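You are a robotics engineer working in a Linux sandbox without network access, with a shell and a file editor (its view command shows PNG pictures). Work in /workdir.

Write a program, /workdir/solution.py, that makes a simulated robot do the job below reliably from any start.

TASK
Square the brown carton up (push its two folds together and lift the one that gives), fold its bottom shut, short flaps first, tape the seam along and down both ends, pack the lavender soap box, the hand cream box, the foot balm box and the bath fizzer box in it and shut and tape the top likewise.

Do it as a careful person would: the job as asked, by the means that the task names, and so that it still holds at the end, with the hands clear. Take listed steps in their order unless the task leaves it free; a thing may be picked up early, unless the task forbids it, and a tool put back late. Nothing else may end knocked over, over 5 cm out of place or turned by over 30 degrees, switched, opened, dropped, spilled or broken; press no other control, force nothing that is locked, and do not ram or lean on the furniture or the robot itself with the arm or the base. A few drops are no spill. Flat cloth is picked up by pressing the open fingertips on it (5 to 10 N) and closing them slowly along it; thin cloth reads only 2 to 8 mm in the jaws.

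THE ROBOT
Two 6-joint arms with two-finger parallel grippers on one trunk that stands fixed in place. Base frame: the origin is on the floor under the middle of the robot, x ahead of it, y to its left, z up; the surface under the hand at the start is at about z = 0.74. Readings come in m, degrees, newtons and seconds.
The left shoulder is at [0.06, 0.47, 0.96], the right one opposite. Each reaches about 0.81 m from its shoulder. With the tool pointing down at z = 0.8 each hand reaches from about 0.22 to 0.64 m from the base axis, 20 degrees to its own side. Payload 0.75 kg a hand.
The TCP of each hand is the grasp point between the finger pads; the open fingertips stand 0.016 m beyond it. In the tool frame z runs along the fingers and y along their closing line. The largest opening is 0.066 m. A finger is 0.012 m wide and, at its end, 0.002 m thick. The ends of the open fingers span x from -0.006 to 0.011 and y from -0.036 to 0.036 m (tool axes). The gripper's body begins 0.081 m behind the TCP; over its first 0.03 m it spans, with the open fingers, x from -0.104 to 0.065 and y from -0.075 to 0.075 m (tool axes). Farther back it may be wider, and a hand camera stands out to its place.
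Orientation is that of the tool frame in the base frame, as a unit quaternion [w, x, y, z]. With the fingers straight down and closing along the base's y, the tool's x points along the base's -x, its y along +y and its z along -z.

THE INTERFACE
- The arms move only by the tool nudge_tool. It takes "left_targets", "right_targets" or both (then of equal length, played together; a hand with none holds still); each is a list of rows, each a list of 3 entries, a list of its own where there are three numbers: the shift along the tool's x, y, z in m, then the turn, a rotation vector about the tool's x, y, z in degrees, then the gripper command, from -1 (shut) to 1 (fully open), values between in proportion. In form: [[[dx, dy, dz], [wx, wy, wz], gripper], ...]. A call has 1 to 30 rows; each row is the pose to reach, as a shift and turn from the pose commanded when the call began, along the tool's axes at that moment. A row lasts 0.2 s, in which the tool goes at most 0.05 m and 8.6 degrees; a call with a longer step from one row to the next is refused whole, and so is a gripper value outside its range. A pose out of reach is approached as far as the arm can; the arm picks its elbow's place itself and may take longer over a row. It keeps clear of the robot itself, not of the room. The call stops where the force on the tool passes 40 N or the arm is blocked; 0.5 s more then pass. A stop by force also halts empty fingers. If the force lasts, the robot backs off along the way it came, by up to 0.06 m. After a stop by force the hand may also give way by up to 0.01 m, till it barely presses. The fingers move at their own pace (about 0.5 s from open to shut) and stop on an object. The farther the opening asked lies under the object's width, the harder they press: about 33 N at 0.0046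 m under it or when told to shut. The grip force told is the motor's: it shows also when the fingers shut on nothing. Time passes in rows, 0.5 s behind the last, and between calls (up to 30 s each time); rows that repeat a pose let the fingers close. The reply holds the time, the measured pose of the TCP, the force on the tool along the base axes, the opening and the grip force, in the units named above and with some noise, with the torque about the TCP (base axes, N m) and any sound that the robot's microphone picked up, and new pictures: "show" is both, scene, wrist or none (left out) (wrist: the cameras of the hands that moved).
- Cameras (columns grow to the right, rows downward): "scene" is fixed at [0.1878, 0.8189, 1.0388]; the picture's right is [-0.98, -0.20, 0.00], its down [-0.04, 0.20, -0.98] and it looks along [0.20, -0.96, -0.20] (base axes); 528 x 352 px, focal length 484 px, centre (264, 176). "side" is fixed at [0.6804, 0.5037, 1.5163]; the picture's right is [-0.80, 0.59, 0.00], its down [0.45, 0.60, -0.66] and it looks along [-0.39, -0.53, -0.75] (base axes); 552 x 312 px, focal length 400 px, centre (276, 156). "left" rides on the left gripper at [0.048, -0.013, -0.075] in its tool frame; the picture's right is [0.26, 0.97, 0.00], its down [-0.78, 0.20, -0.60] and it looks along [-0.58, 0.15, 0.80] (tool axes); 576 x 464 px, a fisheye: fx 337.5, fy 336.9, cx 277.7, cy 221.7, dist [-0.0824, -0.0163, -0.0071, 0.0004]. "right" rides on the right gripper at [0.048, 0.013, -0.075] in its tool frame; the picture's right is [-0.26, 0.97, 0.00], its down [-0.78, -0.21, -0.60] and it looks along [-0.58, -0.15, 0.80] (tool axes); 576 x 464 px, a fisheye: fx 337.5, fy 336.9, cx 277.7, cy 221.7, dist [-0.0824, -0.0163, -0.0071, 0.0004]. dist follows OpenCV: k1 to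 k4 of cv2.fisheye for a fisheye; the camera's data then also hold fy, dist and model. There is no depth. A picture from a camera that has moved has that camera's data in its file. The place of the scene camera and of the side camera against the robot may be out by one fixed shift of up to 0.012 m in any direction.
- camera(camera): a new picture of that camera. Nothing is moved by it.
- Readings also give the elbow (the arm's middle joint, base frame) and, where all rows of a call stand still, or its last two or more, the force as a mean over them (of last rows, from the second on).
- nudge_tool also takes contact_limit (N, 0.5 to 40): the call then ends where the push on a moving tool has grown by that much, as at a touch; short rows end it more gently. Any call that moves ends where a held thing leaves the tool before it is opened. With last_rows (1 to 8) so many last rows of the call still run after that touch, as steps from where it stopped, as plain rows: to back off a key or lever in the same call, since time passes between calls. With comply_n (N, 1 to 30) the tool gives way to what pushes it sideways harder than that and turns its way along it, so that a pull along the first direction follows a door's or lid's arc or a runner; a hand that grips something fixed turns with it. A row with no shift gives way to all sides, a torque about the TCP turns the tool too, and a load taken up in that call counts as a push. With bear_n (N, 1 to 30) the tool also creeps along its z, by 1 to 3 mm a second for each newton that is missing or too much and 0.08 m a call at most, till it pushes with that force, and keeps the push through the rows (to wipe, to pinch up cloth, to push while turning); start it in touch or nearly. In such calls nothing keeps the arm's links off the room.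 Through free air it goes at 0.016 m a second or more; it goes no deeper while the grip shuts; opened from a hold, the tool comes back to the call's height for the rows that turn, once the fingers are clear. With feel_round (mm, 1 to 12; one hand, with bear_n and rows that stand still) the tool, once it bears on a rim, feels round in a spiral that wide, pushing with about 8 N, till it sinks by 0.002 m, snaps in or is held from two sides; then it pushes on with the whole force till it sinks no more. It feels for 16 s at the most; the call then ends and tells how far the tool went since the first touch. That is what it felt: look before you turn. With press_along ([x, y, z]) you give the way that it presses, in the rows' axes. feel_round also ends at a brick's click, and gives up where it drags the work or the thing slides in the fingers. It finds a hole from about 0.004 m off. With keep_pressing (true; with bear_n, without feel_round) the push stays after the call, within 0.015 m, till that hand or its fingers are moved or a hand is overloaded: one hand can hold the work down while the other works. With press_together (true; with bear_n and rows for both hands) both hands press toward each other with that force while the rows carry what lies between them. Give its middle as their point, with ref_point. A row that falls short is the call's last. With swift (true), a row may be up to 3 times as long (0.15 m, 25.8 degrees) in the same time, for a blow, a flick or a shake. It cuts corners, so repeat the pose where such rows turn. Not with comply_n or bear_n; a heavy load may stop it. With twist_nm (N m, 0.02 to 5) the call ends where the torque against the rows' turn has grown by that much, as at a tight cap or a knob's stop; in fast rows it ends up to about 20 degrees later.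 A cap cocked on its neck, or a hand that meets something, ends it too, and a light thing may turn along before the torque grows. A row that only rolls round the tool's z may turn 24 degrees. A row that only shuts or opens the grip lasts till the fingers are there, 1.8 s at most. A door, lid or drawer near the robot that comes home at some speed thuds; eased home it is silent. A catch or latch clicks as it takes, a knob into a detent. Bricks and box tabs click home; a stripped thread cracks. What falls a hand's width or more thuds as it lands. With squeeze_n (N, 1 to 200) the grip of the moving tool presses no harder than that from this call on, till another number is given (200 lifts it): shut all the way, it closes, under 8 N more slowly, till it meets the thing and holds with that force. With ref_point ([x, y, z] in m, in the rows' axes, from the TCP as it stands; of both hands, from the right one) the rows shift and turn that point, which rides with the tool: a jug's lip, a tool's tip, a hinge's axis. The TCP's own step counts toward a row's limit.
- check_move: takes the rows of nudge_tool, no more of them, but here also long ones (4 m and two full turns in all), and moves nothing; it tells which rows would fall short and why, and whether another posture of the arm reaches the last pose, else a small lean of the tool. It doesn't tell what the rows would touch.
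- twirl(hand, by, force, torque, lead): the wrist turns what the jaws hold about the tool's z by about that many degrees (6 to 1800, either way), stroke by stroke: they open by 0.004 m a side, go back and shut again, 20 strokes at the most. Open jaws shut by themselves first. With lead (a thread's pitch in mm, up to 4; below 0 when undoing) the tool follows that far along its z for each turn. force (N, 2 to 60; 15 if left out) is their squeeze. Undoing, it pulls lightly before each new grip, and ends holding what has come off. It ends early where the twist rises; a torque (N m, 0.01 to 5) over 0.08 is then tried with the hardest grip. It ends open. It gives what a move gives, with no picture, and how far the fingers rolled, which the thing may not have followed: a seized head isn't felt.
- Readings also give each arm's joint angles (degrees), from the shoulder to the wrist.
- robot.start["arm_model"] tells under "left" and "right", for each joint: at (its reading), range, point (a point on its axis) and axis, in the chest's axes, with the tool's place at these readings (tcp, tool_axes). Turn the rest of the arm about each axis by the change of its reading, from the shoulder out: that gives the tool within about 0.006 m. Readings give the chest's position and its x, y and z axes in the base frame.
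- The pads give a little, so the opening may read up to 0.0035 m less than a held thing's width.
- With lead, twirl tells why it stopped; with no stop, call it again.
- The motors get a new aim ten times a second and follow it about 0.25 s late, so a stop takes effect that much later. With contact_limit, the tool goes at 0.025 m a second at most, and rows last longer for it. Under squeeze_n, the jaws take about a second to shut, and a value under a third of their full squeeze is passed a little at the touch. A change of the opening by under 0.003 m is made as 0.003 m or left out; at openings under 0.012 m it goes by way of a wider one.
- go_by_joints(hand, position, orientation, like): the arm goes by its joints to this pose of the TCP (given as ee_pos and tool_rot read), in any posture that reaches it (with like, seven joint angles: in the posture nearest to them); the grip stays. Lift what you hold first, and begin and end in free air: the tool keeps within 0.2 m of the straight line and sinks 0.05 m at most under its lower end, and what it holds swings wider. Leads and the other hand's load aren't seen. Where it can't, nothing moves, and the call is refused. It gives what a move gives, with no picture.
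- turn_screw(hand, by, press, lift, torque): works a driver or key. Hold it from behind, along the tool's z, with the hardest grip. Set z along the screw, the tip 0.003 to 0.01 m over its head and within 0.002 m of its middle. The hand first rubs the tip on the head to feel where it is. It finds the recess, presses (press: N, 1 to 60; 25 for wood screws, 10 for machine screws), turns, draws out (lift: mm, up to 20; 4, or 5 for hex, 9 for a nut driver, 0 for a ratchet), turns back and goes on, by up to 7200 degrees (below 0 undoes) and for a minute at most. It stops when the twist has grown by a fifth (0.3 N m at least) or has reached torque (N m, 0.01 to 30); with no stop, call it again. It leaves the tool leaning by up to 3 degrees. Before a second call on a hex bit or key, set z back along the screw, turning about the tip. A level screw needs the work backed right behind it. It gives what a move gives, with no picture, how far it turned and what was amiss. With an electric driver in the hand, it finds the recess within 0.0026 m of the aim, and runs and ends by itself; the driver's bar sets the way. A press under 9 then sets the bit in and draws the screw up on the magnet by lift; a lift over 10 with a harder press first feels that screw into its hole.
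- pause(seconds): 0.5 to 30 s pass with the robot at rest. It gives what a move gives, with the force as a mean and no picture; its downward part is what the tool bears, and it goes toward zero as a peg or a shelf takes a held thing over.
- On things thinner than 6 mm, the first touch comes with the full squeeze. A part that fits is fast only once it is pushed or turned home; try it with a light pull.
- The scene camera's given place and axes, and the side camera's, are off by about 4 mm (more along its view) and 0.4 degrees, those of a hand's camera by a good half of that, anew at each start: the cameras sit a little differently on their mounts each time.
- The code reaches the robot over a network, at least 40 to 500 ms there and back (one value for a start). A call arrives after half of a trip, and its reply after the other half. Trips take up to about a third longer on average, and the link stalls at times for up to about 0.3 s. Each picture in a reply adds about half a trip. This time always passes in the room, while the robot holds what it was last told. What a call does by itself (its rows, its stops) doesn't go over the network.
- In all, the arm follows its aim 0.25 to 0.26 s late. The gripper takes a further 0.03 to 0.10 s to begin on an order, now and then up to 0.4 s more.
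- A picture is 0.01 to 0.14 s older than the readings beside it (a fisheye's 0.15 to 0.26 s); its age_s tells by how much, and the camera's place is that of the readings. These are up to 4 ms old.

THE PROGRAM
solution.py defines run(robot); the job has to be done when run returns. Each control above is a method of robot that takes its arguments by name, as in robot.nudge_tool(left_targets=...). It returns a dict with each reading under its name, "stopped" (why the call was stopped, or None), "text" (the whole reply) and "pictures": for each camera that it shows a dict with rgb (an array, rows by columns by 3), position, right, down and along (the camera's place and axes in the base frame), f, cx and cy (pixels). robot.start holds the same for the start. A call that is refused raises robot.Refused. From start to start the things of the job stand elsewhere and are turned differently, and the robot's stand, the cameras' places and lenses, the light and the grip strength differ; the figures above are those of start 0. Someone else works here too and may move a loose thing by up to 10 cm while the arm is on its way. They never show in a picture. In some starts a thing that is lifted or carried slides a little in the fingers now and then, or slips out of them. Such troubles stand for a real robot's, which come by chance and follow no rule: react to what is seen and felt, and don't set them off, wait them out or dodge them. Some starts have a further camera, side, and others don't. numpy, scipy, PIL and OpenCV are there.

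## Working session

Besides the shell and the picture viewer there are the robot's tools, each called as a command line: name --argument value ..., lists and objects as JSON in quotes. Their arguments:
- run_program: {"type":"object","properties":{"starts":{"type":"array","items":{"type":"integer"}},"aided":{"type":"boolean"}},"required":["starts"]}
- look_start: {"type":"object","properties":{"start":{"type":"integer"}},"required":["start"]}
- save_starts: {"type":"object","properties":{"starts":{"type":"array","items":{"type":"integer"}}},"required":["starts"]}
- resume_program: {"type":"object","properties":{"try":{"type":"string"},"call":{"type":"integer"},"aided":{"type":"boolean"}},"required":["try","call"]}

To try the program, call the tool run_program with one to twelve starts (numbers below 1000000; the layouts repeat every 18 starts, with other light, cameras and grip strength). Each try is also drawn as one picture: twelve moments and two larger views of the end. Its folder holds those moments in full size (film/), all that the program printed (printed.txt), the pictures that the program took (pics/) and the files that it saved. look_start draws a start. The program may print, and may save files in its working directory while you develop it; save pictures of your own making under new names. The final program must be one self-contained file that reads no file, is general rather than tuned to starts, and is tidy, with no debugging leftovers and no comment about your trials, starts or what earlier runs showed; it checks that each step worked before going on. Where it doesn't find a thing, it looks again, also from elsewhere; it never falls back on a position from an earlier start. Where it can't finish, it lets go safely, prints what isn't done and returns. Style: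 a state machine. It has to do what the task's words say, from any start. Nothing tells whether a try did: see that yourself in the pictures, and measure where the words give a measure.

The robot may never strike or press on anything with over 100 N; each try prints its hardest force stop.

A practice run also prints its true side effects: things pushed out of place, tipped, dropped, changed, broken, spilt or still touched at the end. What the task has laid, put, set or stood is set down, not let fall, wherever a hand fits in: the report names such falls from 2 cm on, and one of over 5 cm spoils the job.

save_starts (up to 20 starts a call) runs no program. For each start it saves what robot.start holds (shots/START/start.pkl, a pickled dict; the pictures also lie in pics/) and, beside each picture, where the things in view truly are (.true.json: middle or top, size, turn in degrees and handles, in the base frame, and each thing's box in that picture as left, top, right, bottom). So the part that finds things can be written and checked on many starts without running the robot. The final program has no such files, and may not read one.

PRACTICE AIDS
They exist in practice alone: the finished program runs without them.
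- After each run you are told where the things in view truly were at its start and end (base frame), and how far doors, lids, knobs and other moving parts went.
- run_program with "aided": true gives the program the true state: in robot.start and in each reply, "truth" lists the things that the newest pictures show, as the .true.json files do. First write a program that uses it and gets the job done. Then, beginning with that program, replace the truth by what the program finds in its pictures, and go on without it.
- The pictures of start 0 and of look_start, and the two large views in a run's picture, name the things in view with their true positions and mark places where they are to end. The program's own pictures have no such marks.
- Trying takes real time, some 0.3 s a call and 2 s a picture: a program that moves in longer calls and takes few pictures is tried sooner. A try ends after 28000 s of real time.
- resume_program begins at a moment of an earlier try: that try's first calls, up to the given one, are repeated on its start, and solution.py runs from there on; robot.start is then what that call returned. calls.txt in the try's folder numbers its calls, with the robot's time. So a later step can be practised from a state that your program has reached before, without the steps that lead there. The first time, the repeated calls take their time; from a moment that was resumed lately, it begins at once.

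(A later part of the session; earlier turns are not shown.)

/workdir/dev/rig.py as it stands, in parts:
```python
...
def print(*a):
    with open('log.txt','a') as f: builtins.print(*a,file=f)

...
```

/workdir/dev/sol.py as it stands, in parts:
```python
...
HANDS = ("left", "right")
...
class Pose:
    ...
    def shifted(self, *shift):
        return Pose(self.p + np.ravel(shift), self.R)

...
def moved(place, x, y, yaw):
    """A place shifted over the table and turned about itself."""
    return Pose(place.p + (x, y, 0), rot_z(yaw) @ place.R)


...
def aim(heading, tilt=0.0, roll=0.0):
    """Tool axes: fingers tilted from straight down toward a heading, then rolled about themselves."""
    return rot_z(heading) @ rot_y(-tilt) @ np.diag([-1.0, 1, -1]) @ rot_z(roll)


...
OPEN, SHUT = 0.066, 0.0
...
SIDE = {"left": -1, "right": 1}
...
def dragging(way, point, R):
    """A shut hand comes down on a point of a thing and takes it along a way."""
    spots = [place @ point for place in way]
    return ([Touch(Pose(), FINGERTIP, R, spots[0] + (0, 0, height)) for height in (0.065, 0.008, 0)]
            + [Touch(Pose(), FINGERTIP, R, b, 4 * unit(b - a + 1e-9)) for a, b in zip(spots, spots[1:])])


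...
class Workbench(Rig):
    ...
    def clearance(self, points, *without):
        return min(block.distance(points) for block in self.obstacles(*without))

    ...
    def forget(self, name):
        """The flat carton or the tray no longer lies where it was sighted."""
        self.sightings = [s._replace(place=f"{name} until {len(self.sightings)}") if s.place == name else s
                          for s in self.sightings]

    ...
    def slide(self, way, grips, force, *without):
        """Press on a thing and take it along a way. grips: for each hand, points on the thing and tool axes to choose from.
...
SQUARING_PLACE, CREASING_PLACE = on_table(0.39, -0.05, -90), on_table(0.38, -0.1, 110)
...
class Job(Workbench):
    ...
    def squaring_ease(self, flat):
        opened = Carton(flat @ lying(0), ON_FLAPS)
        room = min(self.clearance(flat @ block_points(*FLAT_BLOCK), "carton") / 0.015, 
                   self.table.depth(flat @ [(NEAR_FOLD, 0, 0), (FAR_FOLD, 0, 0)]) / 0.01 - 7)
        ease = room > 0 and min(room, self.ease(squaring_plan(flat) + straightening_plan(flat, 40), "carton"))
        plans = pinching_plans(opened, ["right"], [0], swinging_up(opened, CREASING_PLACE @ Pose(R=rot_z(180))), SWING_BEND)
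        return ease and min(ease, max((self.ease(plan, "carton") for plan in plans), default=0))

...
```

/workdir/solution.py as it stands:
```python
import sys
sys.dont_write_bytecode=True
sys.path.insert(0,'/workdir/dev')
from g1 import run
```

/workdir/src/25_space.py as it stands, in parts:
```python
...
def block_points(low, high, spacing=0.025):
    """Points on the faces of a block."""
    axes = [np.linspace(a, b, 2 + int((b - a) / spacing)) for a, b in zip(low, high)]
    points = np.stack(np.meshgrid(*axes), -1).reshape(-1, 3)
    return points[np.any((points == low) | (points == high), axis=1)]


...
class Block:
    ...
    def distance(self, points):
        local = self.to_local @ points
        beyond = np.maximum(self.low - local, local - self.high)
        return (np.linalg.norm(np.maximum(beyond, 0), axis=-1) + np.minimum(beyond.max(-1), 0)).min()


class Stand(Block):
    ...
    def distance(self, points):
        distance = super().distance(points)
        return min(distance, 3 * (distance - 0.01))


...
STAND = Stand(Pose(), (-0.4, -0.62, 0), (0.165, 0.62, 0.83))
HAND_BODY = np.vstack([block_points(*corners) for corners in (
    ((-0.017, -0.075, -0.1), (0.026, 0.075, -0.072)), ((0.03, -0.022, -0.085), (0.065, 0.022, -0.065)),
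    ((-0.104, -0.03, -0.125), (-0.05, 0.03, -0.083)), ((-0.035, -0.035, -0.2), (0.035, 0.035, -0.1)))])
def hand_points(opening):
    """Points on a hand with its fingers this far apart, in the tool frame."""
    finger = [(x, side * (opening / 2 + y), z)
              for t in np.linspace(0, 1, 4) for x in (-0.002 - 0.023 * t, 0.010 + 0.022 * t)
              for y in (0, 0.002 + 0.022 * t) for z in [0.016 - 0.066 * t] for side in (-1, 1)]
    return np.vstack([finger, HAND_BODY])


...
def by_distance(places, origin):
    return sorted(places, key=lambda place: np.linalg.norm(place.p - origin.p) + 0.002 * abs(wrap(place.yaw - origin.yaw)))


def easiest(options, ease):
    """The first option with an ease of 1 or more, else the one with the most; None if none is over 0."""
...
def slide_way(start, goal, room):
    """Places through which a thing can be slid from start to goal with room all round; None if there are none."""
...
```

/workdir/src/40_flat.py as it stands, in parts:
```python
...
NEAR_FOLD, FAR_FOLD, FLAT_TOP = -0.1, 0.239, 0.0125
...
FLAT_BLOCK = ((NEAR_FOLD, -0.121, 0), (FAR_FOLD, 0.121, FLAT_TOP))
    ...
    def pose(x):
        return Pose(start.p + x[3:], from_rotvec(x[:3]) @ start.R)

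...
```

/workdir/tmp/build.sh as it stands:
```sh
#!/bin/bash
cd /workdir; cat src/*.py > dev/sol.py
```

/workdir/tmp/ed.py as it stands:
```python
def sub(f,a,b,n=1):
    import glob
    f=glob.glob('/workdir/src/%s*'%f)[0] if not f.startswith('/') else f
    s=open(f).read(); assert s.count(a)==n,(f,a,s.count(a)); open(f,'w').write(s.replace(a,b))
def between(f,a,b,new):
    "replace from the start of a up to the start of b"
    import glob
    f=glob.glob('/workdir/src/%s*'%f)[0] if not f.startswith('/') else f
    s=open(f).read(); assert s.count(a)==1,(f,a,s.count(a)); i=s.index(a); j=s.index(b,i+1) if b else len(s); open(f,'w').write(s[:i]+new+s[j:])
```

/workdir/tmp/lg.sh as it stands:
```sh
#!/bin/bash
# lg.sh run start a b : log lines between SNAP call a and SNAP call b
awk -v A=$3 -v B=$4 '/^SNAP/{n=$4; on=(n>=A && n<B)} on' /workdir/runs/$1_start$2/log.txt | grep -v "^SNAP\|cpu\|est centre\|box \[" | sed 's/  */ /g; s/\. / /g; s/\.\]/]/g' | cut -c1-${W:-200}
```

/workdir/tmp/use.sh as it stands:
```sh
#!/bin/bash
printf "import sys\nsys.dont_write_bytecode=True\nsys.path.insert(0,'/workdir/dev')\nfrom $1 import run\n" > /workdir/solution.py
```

```bash
cd /workdir && cat src/61_touches.py src/45_table.py
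```

```text
# ------------------------------------------------------------ the touches
# Each function gives the touch of one hand in one piece of work, for some stage of that work. A plan is a list of
# (hand, points of the hand, poses): the poses that the work takes a hand through, for finding a place to do it in.

BACK_CORNER, FRONT_CORNER = vec(-0.002, 0, 0.016), vec(0.010, 0, 0.016)
SIDE = {"left": -1, "right": 1}


def both(touch, frame, *stages):
    return [[touch(frame, hand, *stage) for stage in stages] for hand in HANDS]


def plan_for(openings, paths):
    return [(hand, hand_points(opening), path) for hand, opening, path in zip(HANDS, openings, paths)]


def foremost(R, direction):
    """The corner of a fingertip that meets a surface first."""
    return max((BACK_CORNER, FRONT_CORNER), key=lambda corner: (R @ corner) @ direction)


def dragging(way, point, R):
    """A shut hand comes down on a point of a thing and takes it along a way."""
    spots = [place @ point for place in way]
    return ([Touch(Pose(), FINGERTIP, R, spots[0] + (0, 0, height)) for height in (0.065, 0.008, 0)]
            + [Touch(Pose(), FINGERTIP, R, b, 4 * unit(b - a + 1e-9)) for a, b in zip(spots, spots[1:])])


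# Squaring, in the flat carton's frame. `near` is where the left hand has found the near fold.

def backstop(flat, x, z, push=0, press=0):
    """The left fingertips behind the near fold."""
    return Touch(flat, (0.004, -0.002, 0.016), aim(0, 41, -90), (x, 0, z), (push, 0, -press))


def poke(flat, x, z, push=0, press=0):
    """The right fingertips against the far fold."""
    return Touch(flat, BACK_CORNER, aim(180, 36), (x, 0, z), (-push, 0, -press))


def far_fold(near, angle):
    """The far fold's x and z when the end walls stand at an angle."""
    return vec(near + LENGTH, BOARD) + WIDTH * np.array(cos_sin(angle))


def lift_fold(flat, near, angle, force):
    at = far_fold(near, angle)
    return poke(flat, *at, *force * unit(at - (near, BOARD)))


UPPER_FINGER = vec(0.004, 0.034, 0.016)


def straddle(flat, near, angle, push=0, press=0, back=0.0, up=0.0):
    """The right hand astride the far fold, one finger on top of the carton."""
    x, z = far_fold(near, angle) + (back - np.interp(angle, (68, 90), (0.071, 0.058)), BOARD + up)
    return Touch(flat, UPPER_FINGER, aim(180, 22, 90), (x, 0, z), (-push, 0, -press))


def squaring_plan(flat):
    left = [backstop(flat, x, z) for x, z in ((-0.109, 0.04), (-0.112, 0.003), (-0.085, 0.003), (-0.16, 0.09))]
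    right = [poke(flat, 0.248, 0.04), poke(flat, 0.25, 0.007)] + [lift_fold(flat, -0.09, a, 0) for a in (30, 60, 90, 35)]
    return plan_for((SHUT, OPEN), (left, right))


def straightening_plan(flat, first):
    left = [backstop(flat, x, z) for x, z in ((-0.125, 0.03), (NEAR_FOLD, 0.003), (-0.16, 0.09))]
    right = [straddle(flat, NEAR_FOLD, first, back=0.025, up=0.05)] + [straddle(flat, NEAR_FOLD, a) for a in (first, 94, 115, 136)]
    return plan_for((SHUT, OPEN), (left, right))


SWING_BEND = -15


def swinging_up(carton, goal):
    """The rims through which the lying carton swings up to stand at a place, bottom upward."""
    axle = vec(0, 0, -BODY[2] / 2)
    shift, turn = (goal.p - carton.rim @ axle) * (1, 1, 0), wrap(goal.yaw - carton.rim.yaw)
    rims = [tumbled(carton, axle, rot_z(t * turn) @ carton.rim.R @ rot_x(-90 * t), 0.015).shifted(t * shift)
            for t in np.linspace(0, 1, 8)[1:]]
    return [carton.rim] + rims + [rims[-1].shifted(0, 0, -0.017)]


def pinching_plans(carton, hands, flaps, rims, bend=0):
    """The ways to take the carton by a flap and lead it through some rims. The flap may be bent at first."""
    back, blocks = Pose((0, 0, -0.036)), carton.blocks()
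    for lean, k, roll, hand in product((15, -15, 0, -30, 30, -42, 42), flaps, (180, 0), hands):
        path = [rim @ carton.pinch(k, lean, roll, part) for rim, part in zip(rims, np.linspace(bend, 0, len(rims)))]
        if all(block.distance(path[0] @ HAND_BODY) > 0.01 for block in blocks):
            yield [(hand, hand_points(OPEN), [path[0] @ back] + path + [path[-1] @ back])]


# The flaps, in the rim's frame, which has its x toward the robot and so its y toward the robot's right.

def crease(carton, hand, angle, radius, opening, off=0.0, force=0):
    """One finger pushes a short flap in; the other stays outside the wall, so that shutting them creases it."""
    end, (c, s) = -SIDE[hand], cos_sin(angle)
    lean, aside = (18, 0.02) if max(carton.angles[::2]) < -45 else (10, -0.018)
    R, normal = aim(90 + 90 * end, np.interp(angle, (0, 90), (10, 5)), 90) @ rot_y(-lean), vec(end * c, 0, s)
    at = vec(end * (LENGTH / 2 - radius * s), aside * np.sign(R[1, 0]), radius * c - BOARD) + (0.0045 + off) * normal
    return Touch(carton.rim, (0, -end * np.sign(R[0, 1]) * opening / 2, 0.016), R, at, -force * normal)


def creasing_plan(carton):
    return plan_for((0.054, 0.054), both(crease, carton, (0, 0.08, 0.054, 0.012), (0, 0.055, 0.054), (90, 0.04, 0.054),
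                                         (150, 0.035, 0.02)))


def fold(rim, hand, angle, radius, off=0.0, force=0):
    """The fingertips push a long flap over from its outer side."""
    side, (c, s) = SIDE[hand], cos_sin(angle)
    R, normal = aim(90 if side < 0 else -55, np.interp(angle, (-80, -20), (60, 42))), vec(0, side * c, s)
    if side > 0:
        radius = min(radius, np.interp(angle, (45, 90), (0.1, 0.035)))
    at = vec(0.062 if side < 0 else 0.035, side * (WIDTH / 2 - radius * s), radius * c) + (BOARD + off) * normal
    return Touch(rim, foremost(R, -normal), R, at, -force * normal)


def hold_seam(rim, twist, tip, force):
    """The open left hand turns about one fingertip till the other stands on the second long flap."""
    R, finger = rot_z(twist) @ rot_y(-tip) @ aim(90, 42), vec(0, 0.034, 0)
    point = FRONT_CORNER + finger * (tip > 0)
    return Touch(rim, point, R, vec(0.028, -0.027, BOARD) + R @ (point - FRONT_CORNER - finger), (0, 0, -force))


def hold_down(rim, height, force=0):
    """The left hand on the carton's edge, beside the way of the tape gun."""
    return Touch(rim, FRONT_CORNER, aim(90, 48), (0, -0.06, BOARD + height), (0, 0, -force))


def folding_plan(rim, first):
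    left, right = both(fold, rim, (first, 0.1, 0.015), (first, 0.055, 0.015), (max(first, 0), 0.055), (90, 0.043))
    held = hold_seam(rim, 42, 0, 0)
    left += [hold_seam(rim, 21, 0, 0), held, held.shifted(0, 0, 0.07), held.toward(hold_down(rim, 0.06), 0.5), hold_down(rim, 0)]
    return plan_for((OPEN, SHUT), (left, right))


def spread(rim, hand, angle, radius=0.05, off=0.0, force=0):
    """The fingertips push a long flap outward from its inner side."""
    side, (c, s) = SIDE[hand], cos_sin(angle)
    normal = vec(0, side * c, -s)
    corner = BACK_CORNER + (0.012 * np.clip((angle - 90) / 30, 0, 1), 0, 0)
    at = vec(0, side * (WIDTH / 2 + radius * s), radius * c) - (0.001 + off) * normal
    return Touch(rim, corner, aim(-90 * side, 15, 180), at, force * normal)


def spreading_plan(rim):
    return plan_for((OPEN, OPEN), both(spread, rim, (0, 0.105, 0.012), (0,), (90,), (150,)))


FLIP_AXLE = vec(0, 0, -0.0425)


def flipped(carton, angle, lift):
    return tumbled(carton, FLIP_AXLE, carton.rim.R @ rot_y(-angle), lift)


def flip(carton, hand, angle, lift, gap=0.0, force=0):
    """The carton is squeezed between the hands; it turns on the left fingertip as the right hand rolls.

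    The right fingertips grip only while they stand nearly square to the wall, so that hand tilts no sooner than the table demands."""
    side, rim = SIDE[hand], flipped(carton, angle, lift)
    if hand == "left":
        rim, R = placed(FLIP_AXLE, carton.rim.R, rim @ FLIP_AXLE), aim(90, 60)
    else:
        tilt = np.interp((rim @ FLIP_AXLE)[2] - TABLE, (0.046, 0.054, 0.066, 0.1), (26, 18, 14, 6))
        R = np.array([[0.0, -1, 0], [0, 0, -1], [1, 0, 0]]) @ rot_z(30) @ rot_y(tilt)
    return Touch(rim, BACK_CORNER, R, FLIP_AXLE + (0, side * (BODY[1] + gap), 0), (0, -side * force, 0))


def flipping_plan(carton, first=0):
    return plan_for((SHUT, OPEN), both(flip, carton, (first, 0, 0.03), *[(a, 0.02) for a in range(first, 181, 45)], (180, 0, 0.04)))


def carrying_plan(carton, rims):
    """Squeezed as for turning over, the carton is led through some rims."""
    stages = ([(rims[0], 0, 0.03, 0), (rims[0], 0, 0, 0), (rims[0], 0, 0, 8)] + [(rim, 0.004, 0, 8) for rim in rims]
              + [(rims[-1], 0, 0, 8), (rims[-1], 0, 0.04, 0)])
    return plan_for((SHUT, OPEN), [[flip(carton.at(rim), hand, 0, *stage) for rim, *stage in stages] for hand in HANDS])


# --------------------------------------------------------------- the table

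CLUTTER_HEIGHT = 0.28


class Table:
    """What the pictures show of the table: its outline, and the line behind which other things stand on it."""

    def __init__(self, views, footprints):
        xs, self.ys = np.arange(0.1, 0.9, 0.005), np.arange(-0.95, 0.8, 0.005)
        x, y = np.meshgrid(xs, self.ys)
        grid, votes, looks = np.stack([x, y, np.full_like(x, TABLE)], -1), 0, 0
        for view in views:
            steep = unit(view.pose.p - grid)[..., 2] > 0.45
            votes = votes + steep * (view.sample(view.evidence(is_surely_mat), grid) > 0.6)
            looks = looks + steep * view.sample(view.clear, grid).astype(int)
        free = cv2.morphologyEx((votes > looks // 8).astype(np.uint8), cv2.MORPH_OPEN, np.ones((3, 3)))
        _, labels, sizes, _ = cv2.connectedComponentsWithStats(free)
        free &= sizes[labels, cv2.CC_STAT_AREA] > 1200
        if not free.any():
            raise Trouble("the table does not show in the pictures")
        self.outline = cv2.convexHull(grid[free > 0][:, :2].astype(np.float32))
        for corners in footprints:
            hull = cv2.convexHull(np.round((corners[:, :2] - grid[0, 0, :2]) / 0.005).astype(np.int32))
            cv2.fillConvexPoly(free, hull, 1)
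            cv2.polylines(free, [hull], True, 1, 4)
        low, high = self.outline[:, 0].min(0), self.outline[:, 0].max(0)
        taken = (free == 0) & (x > low[0] + 0.15) & (y > low[1]) & (y < high[1]) & (looks > 1)
        taken = cv2.morphologyEx(taken.astype(np.uint8), cv2.MORPH_OPEN, np.ones((13, 13)))
        far = np.where(taken.any(1), xs[taken.argmax(1)], xs[-1])
        self.far = (far + 2 * np.abs(self.ys[:, None] - self.ys)).min(1)

    def depth(self, points):
        """How far the outermost of these points lies within the table's edges."""
        return min(cv2.pointPolygonTest(self.outline, (float(x), float(y)), True) for x, y, _ in points)

    def distance(self, points):
        """The least distance to the things at the back, which are taken to lean away like the leaflet."""
        x, y, z = (points - (0, 0, TABLE)).T
        return np.maximum(0.89 * (np.interp(y, self.ys, self.far) + 0.5 * z - x), z - CLUTTER_HEIGHT).min()
```

```bash
cd /workdir && (python3 dev/dry.py 053 0 1 2 > tmp/dryA.txt 2>&1 &) ; bash tmp/lg.sh 089 14 86 165 | cut -c1-220 | head -70; ls runs/089_start14 | head -50
```

```text
>> take stock
 match 0.61 True
 match 0.60 True
 match 0.61 True
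 match 0.75 True
 flat true [ 0.366 -0.209 0.74 ] -107.0 est-true [-1 -1 0] -0.3
 tray true [0.477, 0.144, 0.746] 95.0 est-true [-0 1 -6]
>> clear tray
 match 0.59 gap 3 True
 match 0.67 gap 3 True
 match 0.61 gap 3 True
 match 0.72 gap 3 True
 flat true [ 0.366 -0.209 0.74 ] -107.0 est-true [-1 -1 0] -0.3
 tray true [0.441, 0.215, 0.746] 95.0 est-true [-0 2 -6]
>> align flat
 flat true [ 0.395 -0.192 0.74 ] -108.0 est-true [-5 -1 0] 0.7
>> sight flat
 flat true [ 0.395 -0.192 0.74 ] -108.0 est-true [-2 -1 0] -0.1
>> align flat
 flat true [ 0.399 -0.188 0.74 ] -108.0 est-true [-2 -1 0] -0.1
>> sight flat
 flat true [ 0.399 -0.188 0.74 ] -108.0 est-true [-1 -1 0] 0.0
calls.txt
film
film.png
log.txt
pics
printed.txt
rec.txt
solution.py
v_085_calibrate.png
v_087_take_stock.png
v_107_clear_tray.png
v_118_align_flat.png
v_152_sight_flat.png
v_163_align_flat.png
v_191_sight_flat.png
v_200_align_flat.png
v_226_sight_flat.png
v_236_align_flat.png
v_265_sight_flat.png
v_276_align_flat.png
v_307_sight_flat.png
v_317_align_flat.png
v_346_sight_flat.png
v_354_align_flat.png
v_382_sight_flat.png
v_392_align_flat.png
v_421_sight_flat.png
v_431_align_flat.png
v_459_sight_flat.png
v_469_align_flat.png
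v_498_sight_flat.png
v_508_align_flat.png
v_538_sight_flat.png
v_549_align_flat.png
v_579_sight_flat.png
v_589_align_flat.png
v_616_sight_flat.png
v_647_give_up.png
```

View /workdir/runs/089_start14/film.png

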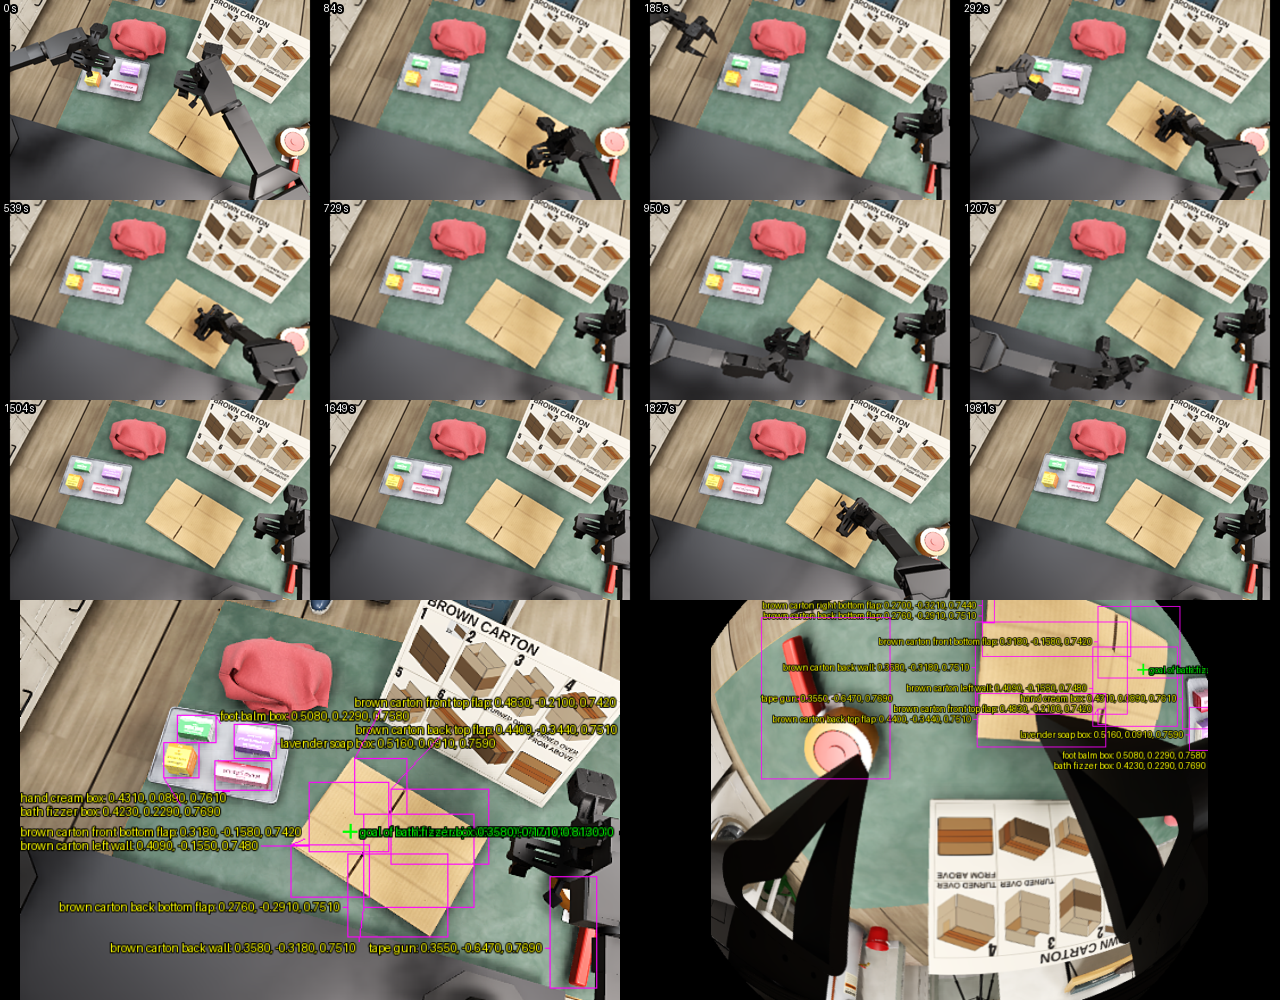

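```bash
cd /workdir && grep -n SNAP runs/089_start14/log.txt | head; cat dev/lab.py | head -120
```

```text
3:SNAP calibrate call 16 t 22.0
7:SNAP take_stock call 86 t 210.1
20:SNAP clear_tray call 88 t 221.6
33:SNAP align_flat call 108 t 262.1
37:SNAP sight_flat call 119 t 296.5
41:SNAP align_flat call 153 t 395.8
45:SNAP sight_flat call 164 t 429.3
49:SNAP align_flat call 192 t 512.5
53:SNAP sight_flat call 201 t 543.7
57:SNAP align_flat call 227 t 620.7
"""dev harness: call counting, truth log, snapshots for resume_program"""
import pickle, builtins, os, time
import numpy as np
import sol
from sol import *
from PIL import Image
np.set_printoptions(precision=3,suppress=True,linewidth=170)
def log(*a):
    with open('log.txt','a') as f: builtins.print(*a,file=f)
def say(*a):
    import sys,traceback
    log('>>',*a); e=sys.exc_info()[1]
    if e is not None and not isinstance(e,Trouble): log('BUG',traceback.format_exc())
class Tap:
    def __init__(s,robot):
        s._r=robot; s.start=robot.start; s.Refused=robot.Refused; s.n=0; s.truth={}; s.fresh=set(); s.last=robot.start; s.verbose=True
        s.take(robot.start)
    def take(s,r):
        if r.get('pictures') and 'truth' in r:
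            s.truth.update({t['name']:t for t in r['truth']}); s.fresh={t['name'] for t in r['truth']}
        if 'right_ee_pos' in r: s.last=r
    def __getattr__(s,name):
        f=getattr(s._r,name)
        def g(**kw):
            s.n+=1
            try: r=f(**kw)
            except s.Refused as e:
                log('   REFUSED',s.n,name,e); raise
            s.take(r)
            if name!='camera' and getattr(s,'job',None) and not r.get('stopped'):
                with open('rec.txt','a') as f_:
                    for h,a in s.job.arms.items():
                        old=a.reply; a.reply=r; qr=a.read_joints(); a.reply=old; qs=inverse(h,a.sent,qr)
                        if qs is not None: builtins.print(s.n,int(h=='right'),*np.round(np.r_[qs,qr,r[h+'_ft_force'],r[h+'_ft_torque'],a.drift,a.trim,a.q-a.errors[:6],name=='pause'],3),file=f_)
            if name!='camera':
                extra=[l for l in r['text'].split('\n') if l.strip() and not l.startswith(('time','left_','right_','chest','left joints allow','right joints allow','stops so far'))]
                if extra and s.verbose: log('   !',s.n,' | '.join(extra)[:330])
            return r
        return g
def key(r): return '/workdir/snaps/%.1f_%s.pkl'%(r['time'],'_'.join('%.3f'%x for x in list(r['right_ee_pos'])+list(r['left_ee_pos'])))
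def nearest(r):
    import glob
    me=np.r_[r['time']*.002,r['right_ee_pos'],r['left_ee_pos']]
    def d(f):
        v=np.array([float(x) for x in os.path.basename(f)[:-4].split('_')]); v[0]*=.002
        return round(np.abs(v-me).max()/.0015),-os.path.getmtime(f)
    f=min(glob.glob('/workdir/snaps/*.pkl'),key=d); assert d(f)[0]<3,(f,d(f)); return f
def snap(job,label):
    tap=job.robot; job.wait(0.5); job.robot=None
    for a in job.arms.values(): a.reply={k:v for k,v in a.reply.items() if k not in('pictures','truth')}
    pickle.dump((job,label,tap.n,tap.truth),open(key(tap.last),'wb')); job.robot=tap
    log('SNAP',label,'call',tap.n,'t',tap.last['time'])
def begin(robot):
    tap=Tap(robot); sol.print=say
    if robot.start.get('time',0)>0:
        job,label,tap.n,tr=pickle.load(open(nearest(robot.start),'rb')); tap.truth={**tr,**tap.truth}; job.robot=tap
        for a in job.arms.values(): a.reply=robot.start
        for k,v in dict(heard='',gun_home=None,failures=Counter(),to_do=[SQUARING]*(label in('survey','calibrate','take_stock','clear_tray','align_flat','sight_flat','open_flat','straighten','stand_up'))+[BOTTOM]*(job.carton is None or job.carton.depth==ON_FLAPS and label!='turn_over')+list(job.boxes or [])+[TOP,TIDYING]).items(): job.__dict__.setdefault(k,v)
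        for a in job.arms.values(): a.__dict__.setdefault('source',(job.gun_home or job.gun)@GUN_GRASP if job.gun else None)
        for a in job.arms.values(): a.__dict__.setdefault('unsure',False)
        if getattr(job,'stroke',None) and len(job.stroke.aim)==6: job.stroke.aim=np.r_[job.stroke.aim,0]; job.stroke.droop=0.
        if label=='pack': label='pick_box'
        if job.gun_home is None: job.gun_home=job.gun
        log('resumed',label,tap.n); tap.job=job; return job,label
    tap.job=Job(tap); return tap.job,None
def st(job,tag=''):
    log('#%d t=%.1f %s'%(job.robot.n,job.robot.last['time'],tag),*['%s e%s %.1f° F%s w%.1f'%(h[0],np.round((a.pose.p-a.target.p)*1e3,1),a.pose.gap(a.target)[1],np.round(a.force,1),a.width*1e3) for h,a in job.arms.items()])
def pic(job,cam,name=None):
    p=job.robot.camera(camera=cam)['pictures'][cam]
    Image.fromarray(p['rgb']).save('v_%03d_%s.png'%(job.robot.n,name or cam)); return p
def carton(job,cams=('side',),tag=''):
    fr=set(); tap=job.robot
    for c in cams: pic(job,c,c+('_'+tag if tag else '')); fr|=tap.fresh
    t=tap.truth; c=t.get('brown carton',{})
    log('   carton#%d'%tap.n,tag,'' if 'brown carton' in fr else 'STALE',c.get('centre'),c.get('yaw'),c.get('tilt'),' '.join('%s=%d'%(''.join(w[0] for w in n.split()[2:]),t[n]['now']) for n in sorted(fr) if 'now' in t[n]))
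def keep(view,name):
    Image.fromarray(view.rgb).save('v_%s.png'%name); pickle.dump(view,open('v_%s.pkl'%name,'wb'))
def true_flat(job):
    i=job.robot.truth['brown carton inside']
    return on_table(*i['top'][:2],i['yaw'])@Pose((0,.045,0))
def steps(job,state,until=None):
    """run the state machine with a snapshot before each state"""
    first=True
    while state is not None and state!=until:
        if not first: snap(job,state)
        first=False; t0=time.process_time()
        state=job.step(state); log('   cpu %.1f'%(time.process_time()-t0))
    if state is not None: snap(job,state)
    return state
def truth_things(job,off=(-.003,-.008,0)):
    t=job.robot.truth; job.things={}
    for a in job.arms.values():
        if not hasattr(a,'load'): a.load=np.zeros((0,3))
    for n,x in t.items():
        if 'size' in x and 'centre' in x and 'brown' not in n:
            fr=Pose(np.array(x['centre'])+off,rot_z(x['yaw'])); h=np.array(x['size'])/2
            if 'leaflet' in n:
                job.things[n]=[Block(fr@Pose((0,-h[1],-h[2]),rot_x(-32)),(-h[0],0,0),(h[0],.2,.32))]
            else: job.things[n]=[Block(fr,-h,h)]
def truth_box(job,off=(-.003,-.008,0),cams=('scene','side'),expect=None):
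    """pose of the squared carton from the truth"""
    if expect is not None and type(job.robot._r).__name__=='Fake': return expect
    seen={}
    for c in cams:
        job.robot.camera(camera=c); seen.update({n:job.robot.truth[n] for n in job.robot.fresh})
    P={n[13:] or 'front wall':np.array(x['centre'])+off for n,x in seen.items() if n.startswith('brown') and 'centre' in x}
    M={'front wall':(0,.0717,0),'back wall':(0,-.0717,0),'left wall':(-.1017,0,0),'right wall':(.1017,0,0)}
    A=[M[n] for n in M if n in P]; B=[P[n] for n in M if n in P]
    for w in ('front','back','left','right'):
        for e,sg in (('top',1),('bottom',-1)):
            n='brown carton %s %s flap'%(w,e)
            if n in seen and 'pivot' in seen[n]:
                m=np.array(M[w+' wall']); A.append(m*(.07/.0717 if w in('front','back') else .1/.1017)+(0,0,sg*(.0505 if w in('front','back') else .047))); B.append(np.array(seen[n]['pivot'])+off)
    A,B=np.array(A),np.array(B); R=Rotation.align_vectors(B-B.mean(0),A-A.mean(0))[0].as_matrix(); box=Pose(B.mean(0)-R@A.mean(0),R)
    log('   box#%d'%job.robot.n,box.p,'yaw %.1f'%box.yaw,'up',box.R[2],'rms %.1f'%(1e3*np.std(box@A-B)),' '.join('%s=%d'%(''.join(w[0] for w in n.split()[2:]),x['now']) for n,x in sorted(seen.items()) if 'now' in x))
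    return box
```

```bash
cd /workdir && cat > tmp/a14.py <<'E'
import sys,glob,pickle; sys.dont_write_bytecode=True; sys.path.insert(0,'/workdir/dev')
import lab; from lab import *
def load(t):
    f=sorted(glob.glob('/workdir/snaps/%s_*'%t),key=os.path.getmtime)[-1]; j,label,n,tr=pickle.load(open(f,'rb')); return j
if __name__=='__main__':
  for t in ('262.1','395.8'):
    j=load(t); print('flat',j.flat.p,j.flat.yaw,'ease',j.squaring_ease(j.flat))
    places = [moved(SQUARING_PLACE, x, y, yaw) for x in np.arange(-0.09, 0.12, 0.015) for y in np.arange(-0.135, 0.1, 0.015) for yaw in (0, -10, 10, -20, 20)]
    t0=time.time(); goal = easiest(by_distance(places, SQUARING_PLACE), j.squaring_ease); print('goal',goal.p,goal.yaw,j.squaring_ease(goal),time.time()-t0)
    way = slide_way(j.flat, goal, lambda place: j.clearance(place @ block_points(*FLAT_BLOCK), "carton"))
    way=[j.flat]+way
    axes = {hand: [aim(SIDE[hand] * heading, tilt, roll) for tilt in (25, 12, 35) for heading in (70, 40, 90) for roll in (180, 90, -90)] for hand in HANDS}
    def ease(hand, path):
        pressed = min(STAND.distance(pose.shifted(0, 0, -0.025) @ HAND_BODY) for pose in path)
        return pressed > 0 and min(pressed / 0.015, j.ease([(hand, hand_points(SHUT), path)], 'carton'))
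    for hand,pts in (('left',[(-.03,0),(-.05,0),(-.07,0),(-.03,-.04),(-.07,-.04),(-.07,.04)]),('right',[(.17,0),(.2,0)])):
        for p in pts: print(hand,p,j.flat@(*p,0),np.round(max(ease(hand,dragging(way,(*p,FLAT_TOP),R)) for R in axes[hand]),2))
E
python3 tmp/a14.py; grep -n "FLAT_\|NEAR_FOLD =\|FAR_FOLD" src/40_flat.py | head; grep -n "def slide_way" -A22 src/25_space.py; grep -n "def easiest" -A16 src/*.py
```

```text
flat [ 0.365 -0.21   0.74 ] -107.26624582103436 ease 0.0
goal [ 0.375 -0.185  0.74 ] -90.0 1.0 12.367548942565918
left (-0.03, 0) [ 0.374 -0.181  0.74 ] 0.0
left (-0.05, 0) [ 0.38  -0.162  0.74 ] 0.0
left (-0.07, 0) [ 0.386 -0.143  0.74 ] 0.28
left (-0.03, -0.04) [ 0.336 -0.17   0.74 ] 0.14
left (-0.07, -0.04) [ 0.348 -0.131  0.74 ] 1.0
left (-0.07, 0.04) [ 0.424 -0.155  0.74 ] 0.0
right (0.17, 0) [ 0.315 -0.372  0.74 ] 1.0
right (0.2, 0) [ 0.306 -0.401  0.74 ] 1.0
flat [ 0.393 -0.193  0.74 ] -108.13626834118676 ease 0.0
goal [ 0.375 -0.185  0.74 ] -90.0 1.0 11.809825897216797
left (-0.03, 0) [ 0.402 -0.164  0.74 ] 0.0
left (-0.05, 0) [ 0.409 -0.145  0.74 ] 0.0
left (-0.07, 0) [ 0.415 -0.126  0.74 ] 0.29
left (-0.03, -0.04) [ 0.364 -0.152  0.74 ] 0.35
left (-0.07, -0.04) [ 0.377 -0.114  0.74 ] 1.0
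left (-0.07, 0.04) [ 0.453 -0.139  0.74 ] 0.0
right (0.17, 0) [ 0.34  -0.354  0.74 ] 1.0
right (0.2, 0) [ 0.331 -0.383  0.74 ] 1.0
8:NEAR_FOLD, FAR_FOLD, FLAT_TOP = -0.1, 0.239, 0.0125
9:FLAT_MIDDLE = vec(0.0695, 0, FLAT_TOP)
10:FLAT_BLOCK = ((NEAR_FOLD, -0.121, 0), (FAR_FOLD, 0.121, FLAT_TOP))
26:            points.append((x, y, np.interp(x, (-0.1, 0.039), (0.0075, FLAT_TOP))))
34:    grid = plan_grid(on_table(*near[:2], 0), reach, 0.005, FLAT_TOP)
36:                              [corners_of(*FLAT_BLOCK) - FLAT_MIDDLE], range(-180, 0, 3))
37:    return place @ Pose((-FLAT_MIDDLE[0], 0, 0)), score
66:    guess = spot_flat(view, near @ FLAT_MIDDLE, 0.31)[0]
67:    seen = [camera_over_flat(view, place) for place in (guess, guess @ Pose((2 * FLAT_MIDDLE[0], 0, 0), rot_z(180)))]
155:def slide_way(start, goal, room):
156-    """Places through which a thing can be slid from start to goal with room all round; None if there are none."""
157-    least = min(0.012, room(start) - 0.004, room(goal) - 0.004)
158-    for spread in np.linspace(0, 0.07, 150):
159-        stops = [start, moved(start.toward(goal, RANDOM.uniform(0, 1) ** 2), *RANDOM.normal(0, spread, 2), 0), goal]
160-        way = [a.toward(b, t) for a, b in zip(stops, stops[1:]) for t in np.linspace(0, 1, 6)[1:]]
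161-        if all(room(place) > least for place in way):
162-            return way
163-    return None
src/25_space.py:143:def easiest(options, ease):
src/25_space.py-144-    """The first option with an ease of 1 or more, else the one with the most; None if none is over 0."""
src/25_space.py-145-    best, most = None, 0
src/25_space.py-146-    for option in options:
src/25_space.py-147-        value = ease(option)
src/25_space.py-148-        if value >= 1:
src/25_space.py-149-            return option
src/25_space.py-150-        if value > most:
src/25_space.py-151-            best, most = option, value
src/25_space.py-152-    return best
src/25_space.py-153-
src/25_space.py-154-
src/25_space.py-155-def slide_way(start, goal, room):
src/25_space.py-156-    """Places through which a thing can be slid from start to goal with room all round; None if there are none."""
src/25_space.py-157-    least = min(0.012, room(start) - 0.004, room(goal) - 0.004)
src/25_space.py-158-    for spread in np.linspace(0, 0.07, 150):
src/25_space.py-159-        stops = [start, moved(start.toward(goal, RANDOM.uniform(0, 1) ** 2), *RANDOM.normal(0, spread, 2), 0), goal]
```

```bash
cd /workdir/tmp && cat > p1.py <<'E'
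from ed import *
sub('80','''            axes = {hand: [aim(SIDE[hand] * heading, tilt, roll) for tilt in (25, 12, 35) for heading in (70, 40, 90) for roll in (180, 90, -90)]
                    for hand in HANDS}
            self.forget("flat")
            if self.slide([self.flat] + way, {hand: product([(x, 0, FLAT_TOP)], axes[hand]) for hand, x in zip(HANDS, (-0.03, 0.17))}, 9, "carton"):
''','''            spots = {"left": [(-0.03, 0, FLAT_TOP), (-0.07, -0.04, FLAT_TOP - 0.003)], "right": [(0.17, 0, FLAT_TOP)]}
            axes = {hand: [aim(SIDE[hand] * heading, tilt, roll)
                           for tilt, heading, roll in product((25, 12, 35), (70, 40, 90), (180, 90, -90))] for hand in HANDS}
            self.forget("flat")
            if self.slide([self.flat] + way, {hand: product(spots[hand], axes[hand]) for hand in HANDS}, 9, "carton"):
''')
E
python3 p1.py; cd ..; sleep 200; cat tmp/dryA.txt
```

```text
=== layout 0
  gun [ 0.419 -0.544  0.74 ] -12 table [ 0.175 -0.8  ] [0.865 0.39 ]
  take_stock cpu 10 robot 0 
    slide ['left'] [0.376 0.191 0.74 ] 147 -> [0.38  0.295 0.74 ] 147 True
  clear_tray cpu 1 robot 36 
    slide ['left', 'right'] [ 0.372 -0.093  0.74 ] -2 -> [ 0.375 -0.08   0.74 ] -90 True
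  align_flat cpu 1 robot 35 
  sight_flat cpu 0 robot 12 1.0
  open_flat cpu 0 robot 41 
  straighten cpu 0 robot 39 
    pinched to [ 0.38  -0.1    0.909] -70
  stand_up cpu 1 robot 39 
  fold_short_flaps cpu 0 robot 38 
    pinched to [ 0.395 -0.08   0.91 ] 167
    carry [ 0.38  -0.1    0.911] 110 -> [ 0.395 -0.08   0.911] 167 goal [ 0.395 -0.08   0.911] 167
  fold_long_flaps cpu 1 robot 68 1.0
  fetch_gun cpu 0 robot 31 
  tape cpu 0 robot 5 
  tape_end cpu 0 robot 2 
  return_gun cpu 0 robot 16 
  turn_over cpu 2 robot 63 
    pinched to [ 0.32  -0.003  0.844] -172
    carry [ 0.395 -0.08   0.845] 167 -> [ 0.32  -0.003  0.845] -172 goal [ 0.32  -0.003  0.845] -172
  spread_flaps cpu 1 robot 55 
  pick_box cpu 0 robot 25 
  set_box cpu 0 robot 22 
  pick_box cpu 0 robot 22 
  set_box cpu 0 robot 19 
  pick_box cpu 0 robot 26 
  set_box cpu 0 robot 23 
  pick_box cpu 0 robot 22 
  set_box cpu 0 robot 24 
    pinched to [ 0.385 -0.11   0.844] 158
    carry [ 0.32  -0.003  0.845] -172 -> [ 0.385 -0.11   0.845] 158 goal [ 0.385 -0.11   0.845] 158
  fold_short_flaps cpu 1 robot 59 
  fold_long_flaps cpu 0 robot 31 1.0
  fetch_gun cpu 0 robot 32 
  tape cpu 0 robot 5 
  tape_end cpu 0 robot 2 
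  return_gun cpu 0 robot 16 
  clear_carton cpu 0 robot 7 
    slide ['left'] [0.38  0.295 0.74 ] 147 -> [0.376 0.182 0.74 ] 147 True
  return_tray cpu 0 robot 35 
  finish cpu 0 robot 11 
=== layout 1
  gun [ 0.468 -0.438  0.74 ] 0 table [ 0.23  -0.705] [0.895 0.485]
  take_stock cpu 9 robot 0 
    slide ['left'] [0.422 0.291 0.74 ] 118 -> [0.42 0.34 0.74] 118 True
  clear_tray cpu 0 robot 33 
  align_flat cpu 4 robot 0 
  sight_flat cpu 0 robot 9 1.0
  open_flat cpu 0 robot 42 
  straighten cpu 0 robot 35 
    pinched to [ 0.38  -0.1    0.909] -70
  stand_up cpu 1 robot 30 
  fold_short_flaps cpu 0 robot 37 
    pinched to [ 0.395 -0.08   0.91 ] 167
    carry [ 0.38  -0.1    0.911] 110 -> [ 0.395 -0.08   0.911] 167 goal [ 0.395 -0.08   0.911] 167
  fold_long_flaps cpu 1 robot 67 1.0
  fetch_gun cpu 0 robot 32 
  tape cpu 0 robot 4 
  tape_end cpu 0 robot 2 
  return_gun cpu 0 robot 16 
  turn_over cpu 2 robot 64 
    pinched to [ 0.32  -0.003  0.844] -172
    carry [ 0.395 -0.08   0.845] 167 -> [ 0.32  -0.003  0.845] -172 goal [ 0.32  -0.003  0.845] -172
  spread_flaps cpu 1 robot 69 
  pick_box cpu 0 robot 25 
  set_box cpu 0 robot 22 
  pick_box cpu 0 robot 28 
  set_box cpu 1 robot 25 
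  pick_box cpu 0 robot 24 
  set_box cpu 0 robot 22 
  pick_box cpu 0 robot 24 
  set_box cpu 0 robot 30 
    pinched to [ 0.385 -0.11   0.844] 158
    carry [ 0.32  -0.003  0.845] -172 -> [ 0.385 -0.11   0.845] 158 goal [ 0.385 -0.11   0.845] 158
  fold_short_flaps cpu 1 robot 63 
  fold_long_flaps cpu 0 robot 29 0.8240250308693513
  fetch_gun cpu 0 robot 33 
  tape cpu 0 robot 5 
  tape_end cpu 0 robot 2 
  return_gun cpu 0 robot 16 
  clear_carton cpu 0 robot 6 
    slide ['left'] [0.42  0.336 0.74 ] 118 -> [0.422 0.29  0.74 ] 118 True
  return_tray cpu 0 robot 33 
  finish cpu 0 robot 6 
=== layout 2
  gun [ 0.378 -0.597  0.74 ] 15 table [ 0.175 -0.855] [0.875 0.345]
  take_stock cpu 9 robot 0 
    slide ['left'] [0.384 0.152 0.74 ] 67 -> [0.38  0.265 0.74 ] 67 True
  clear_tray cpu 2 robot 35 
    slide ['left', 'right'] [ 0.294 -0.219  0.74 ] -80 -> [ 0.39 -0.08  0.74] -110 False
    slide ['right'] [ 0.294 -0.219  0.74 ] -80 -> [ 0.342 -0.107  0.74 ] -80 True
  align_flat cpu 4 robot 24 
  sight_flat cpu 0 robot 12 0.796978623194785
  open_flat cpu 0 robot 41 
  straighten cpu 0 robot 37 
    pinched to [ 0.38  -0.1    0.909] -70
  stand_up cpu 1 robot 33 
  fold_short_flaps cpu 0 robot 33 
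    pinched to [ 0.395 -0.08   0.91 ] 167
    carry [ 0.38  -0.1    0.911] 110 -> [ 0.395 -0.08   0.911] 167 goal [ 0.395 -0.08   0.911] 167
  fold_long_flaps cpu 1 robot 68 1.0
  fetch_gun cpu 0 robot 29 
  tape cpu 1 robot 9 
  tape_end cpu 0 robot 2 
  return_gun cpu 0 robot 19 
  turn_over cpu 1 robot 65 
    pinched to [ 0.29  -0.003  0.844] 178
    carry [ 0.395 -0.08   0.845] 167 -> [ 0.29  -0.003  0.845] 178 goal [ 0.29  -0.003  0.845] 178
  spread_flaps cpu 18 robot 64 
  pick_box cpu 0 robot 29 
  set_box cpu 0 robot 22 
  pick_box cpu 0 robot 23 
  set_box cpu 0 robot 18 
  pick_box cpu 0 robot 22 
  set_box cpu 0 robot 21 
  pick_box cpu 0 robot 22 
  set_box cpu 1 robot 29 
    pinched to [ 0.385 -0.11   0.844] 158
    carry [ 0.29  -0.003  0.845] 178 -> [ 0.385 -0.11   0.845] 158 goal [ 0.385 -0.11   0.845] 158
  fold_short_flaps cpu 1 robot 64 
  fold_long_flaps cpu 0 robot 28 1.0
  fetch_gun cpu 0 robot 29 
  tape cpu 0 robot 8 
  tape_end cpu 0 robot 2 
  return_gun cpu 0 robot 19 
  clear_carton cpu 0 robot 8 
    slide ['left'] [0.38  0.262 0.74 ] 67 -> [0.384 0.147 0.74 ] 67 True
  return_tray cpu 0 robot 34 
  finish cpu 0 robot 6 
```

```bash
cd /workdir && bash tmp/build.sh && bash tmp/use.sh g1 && python3 -c "import sys; sys.dont_write_bytecode=True; sys.path.insert(0,'dev'); import g1"
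```

```text
(no output)
```

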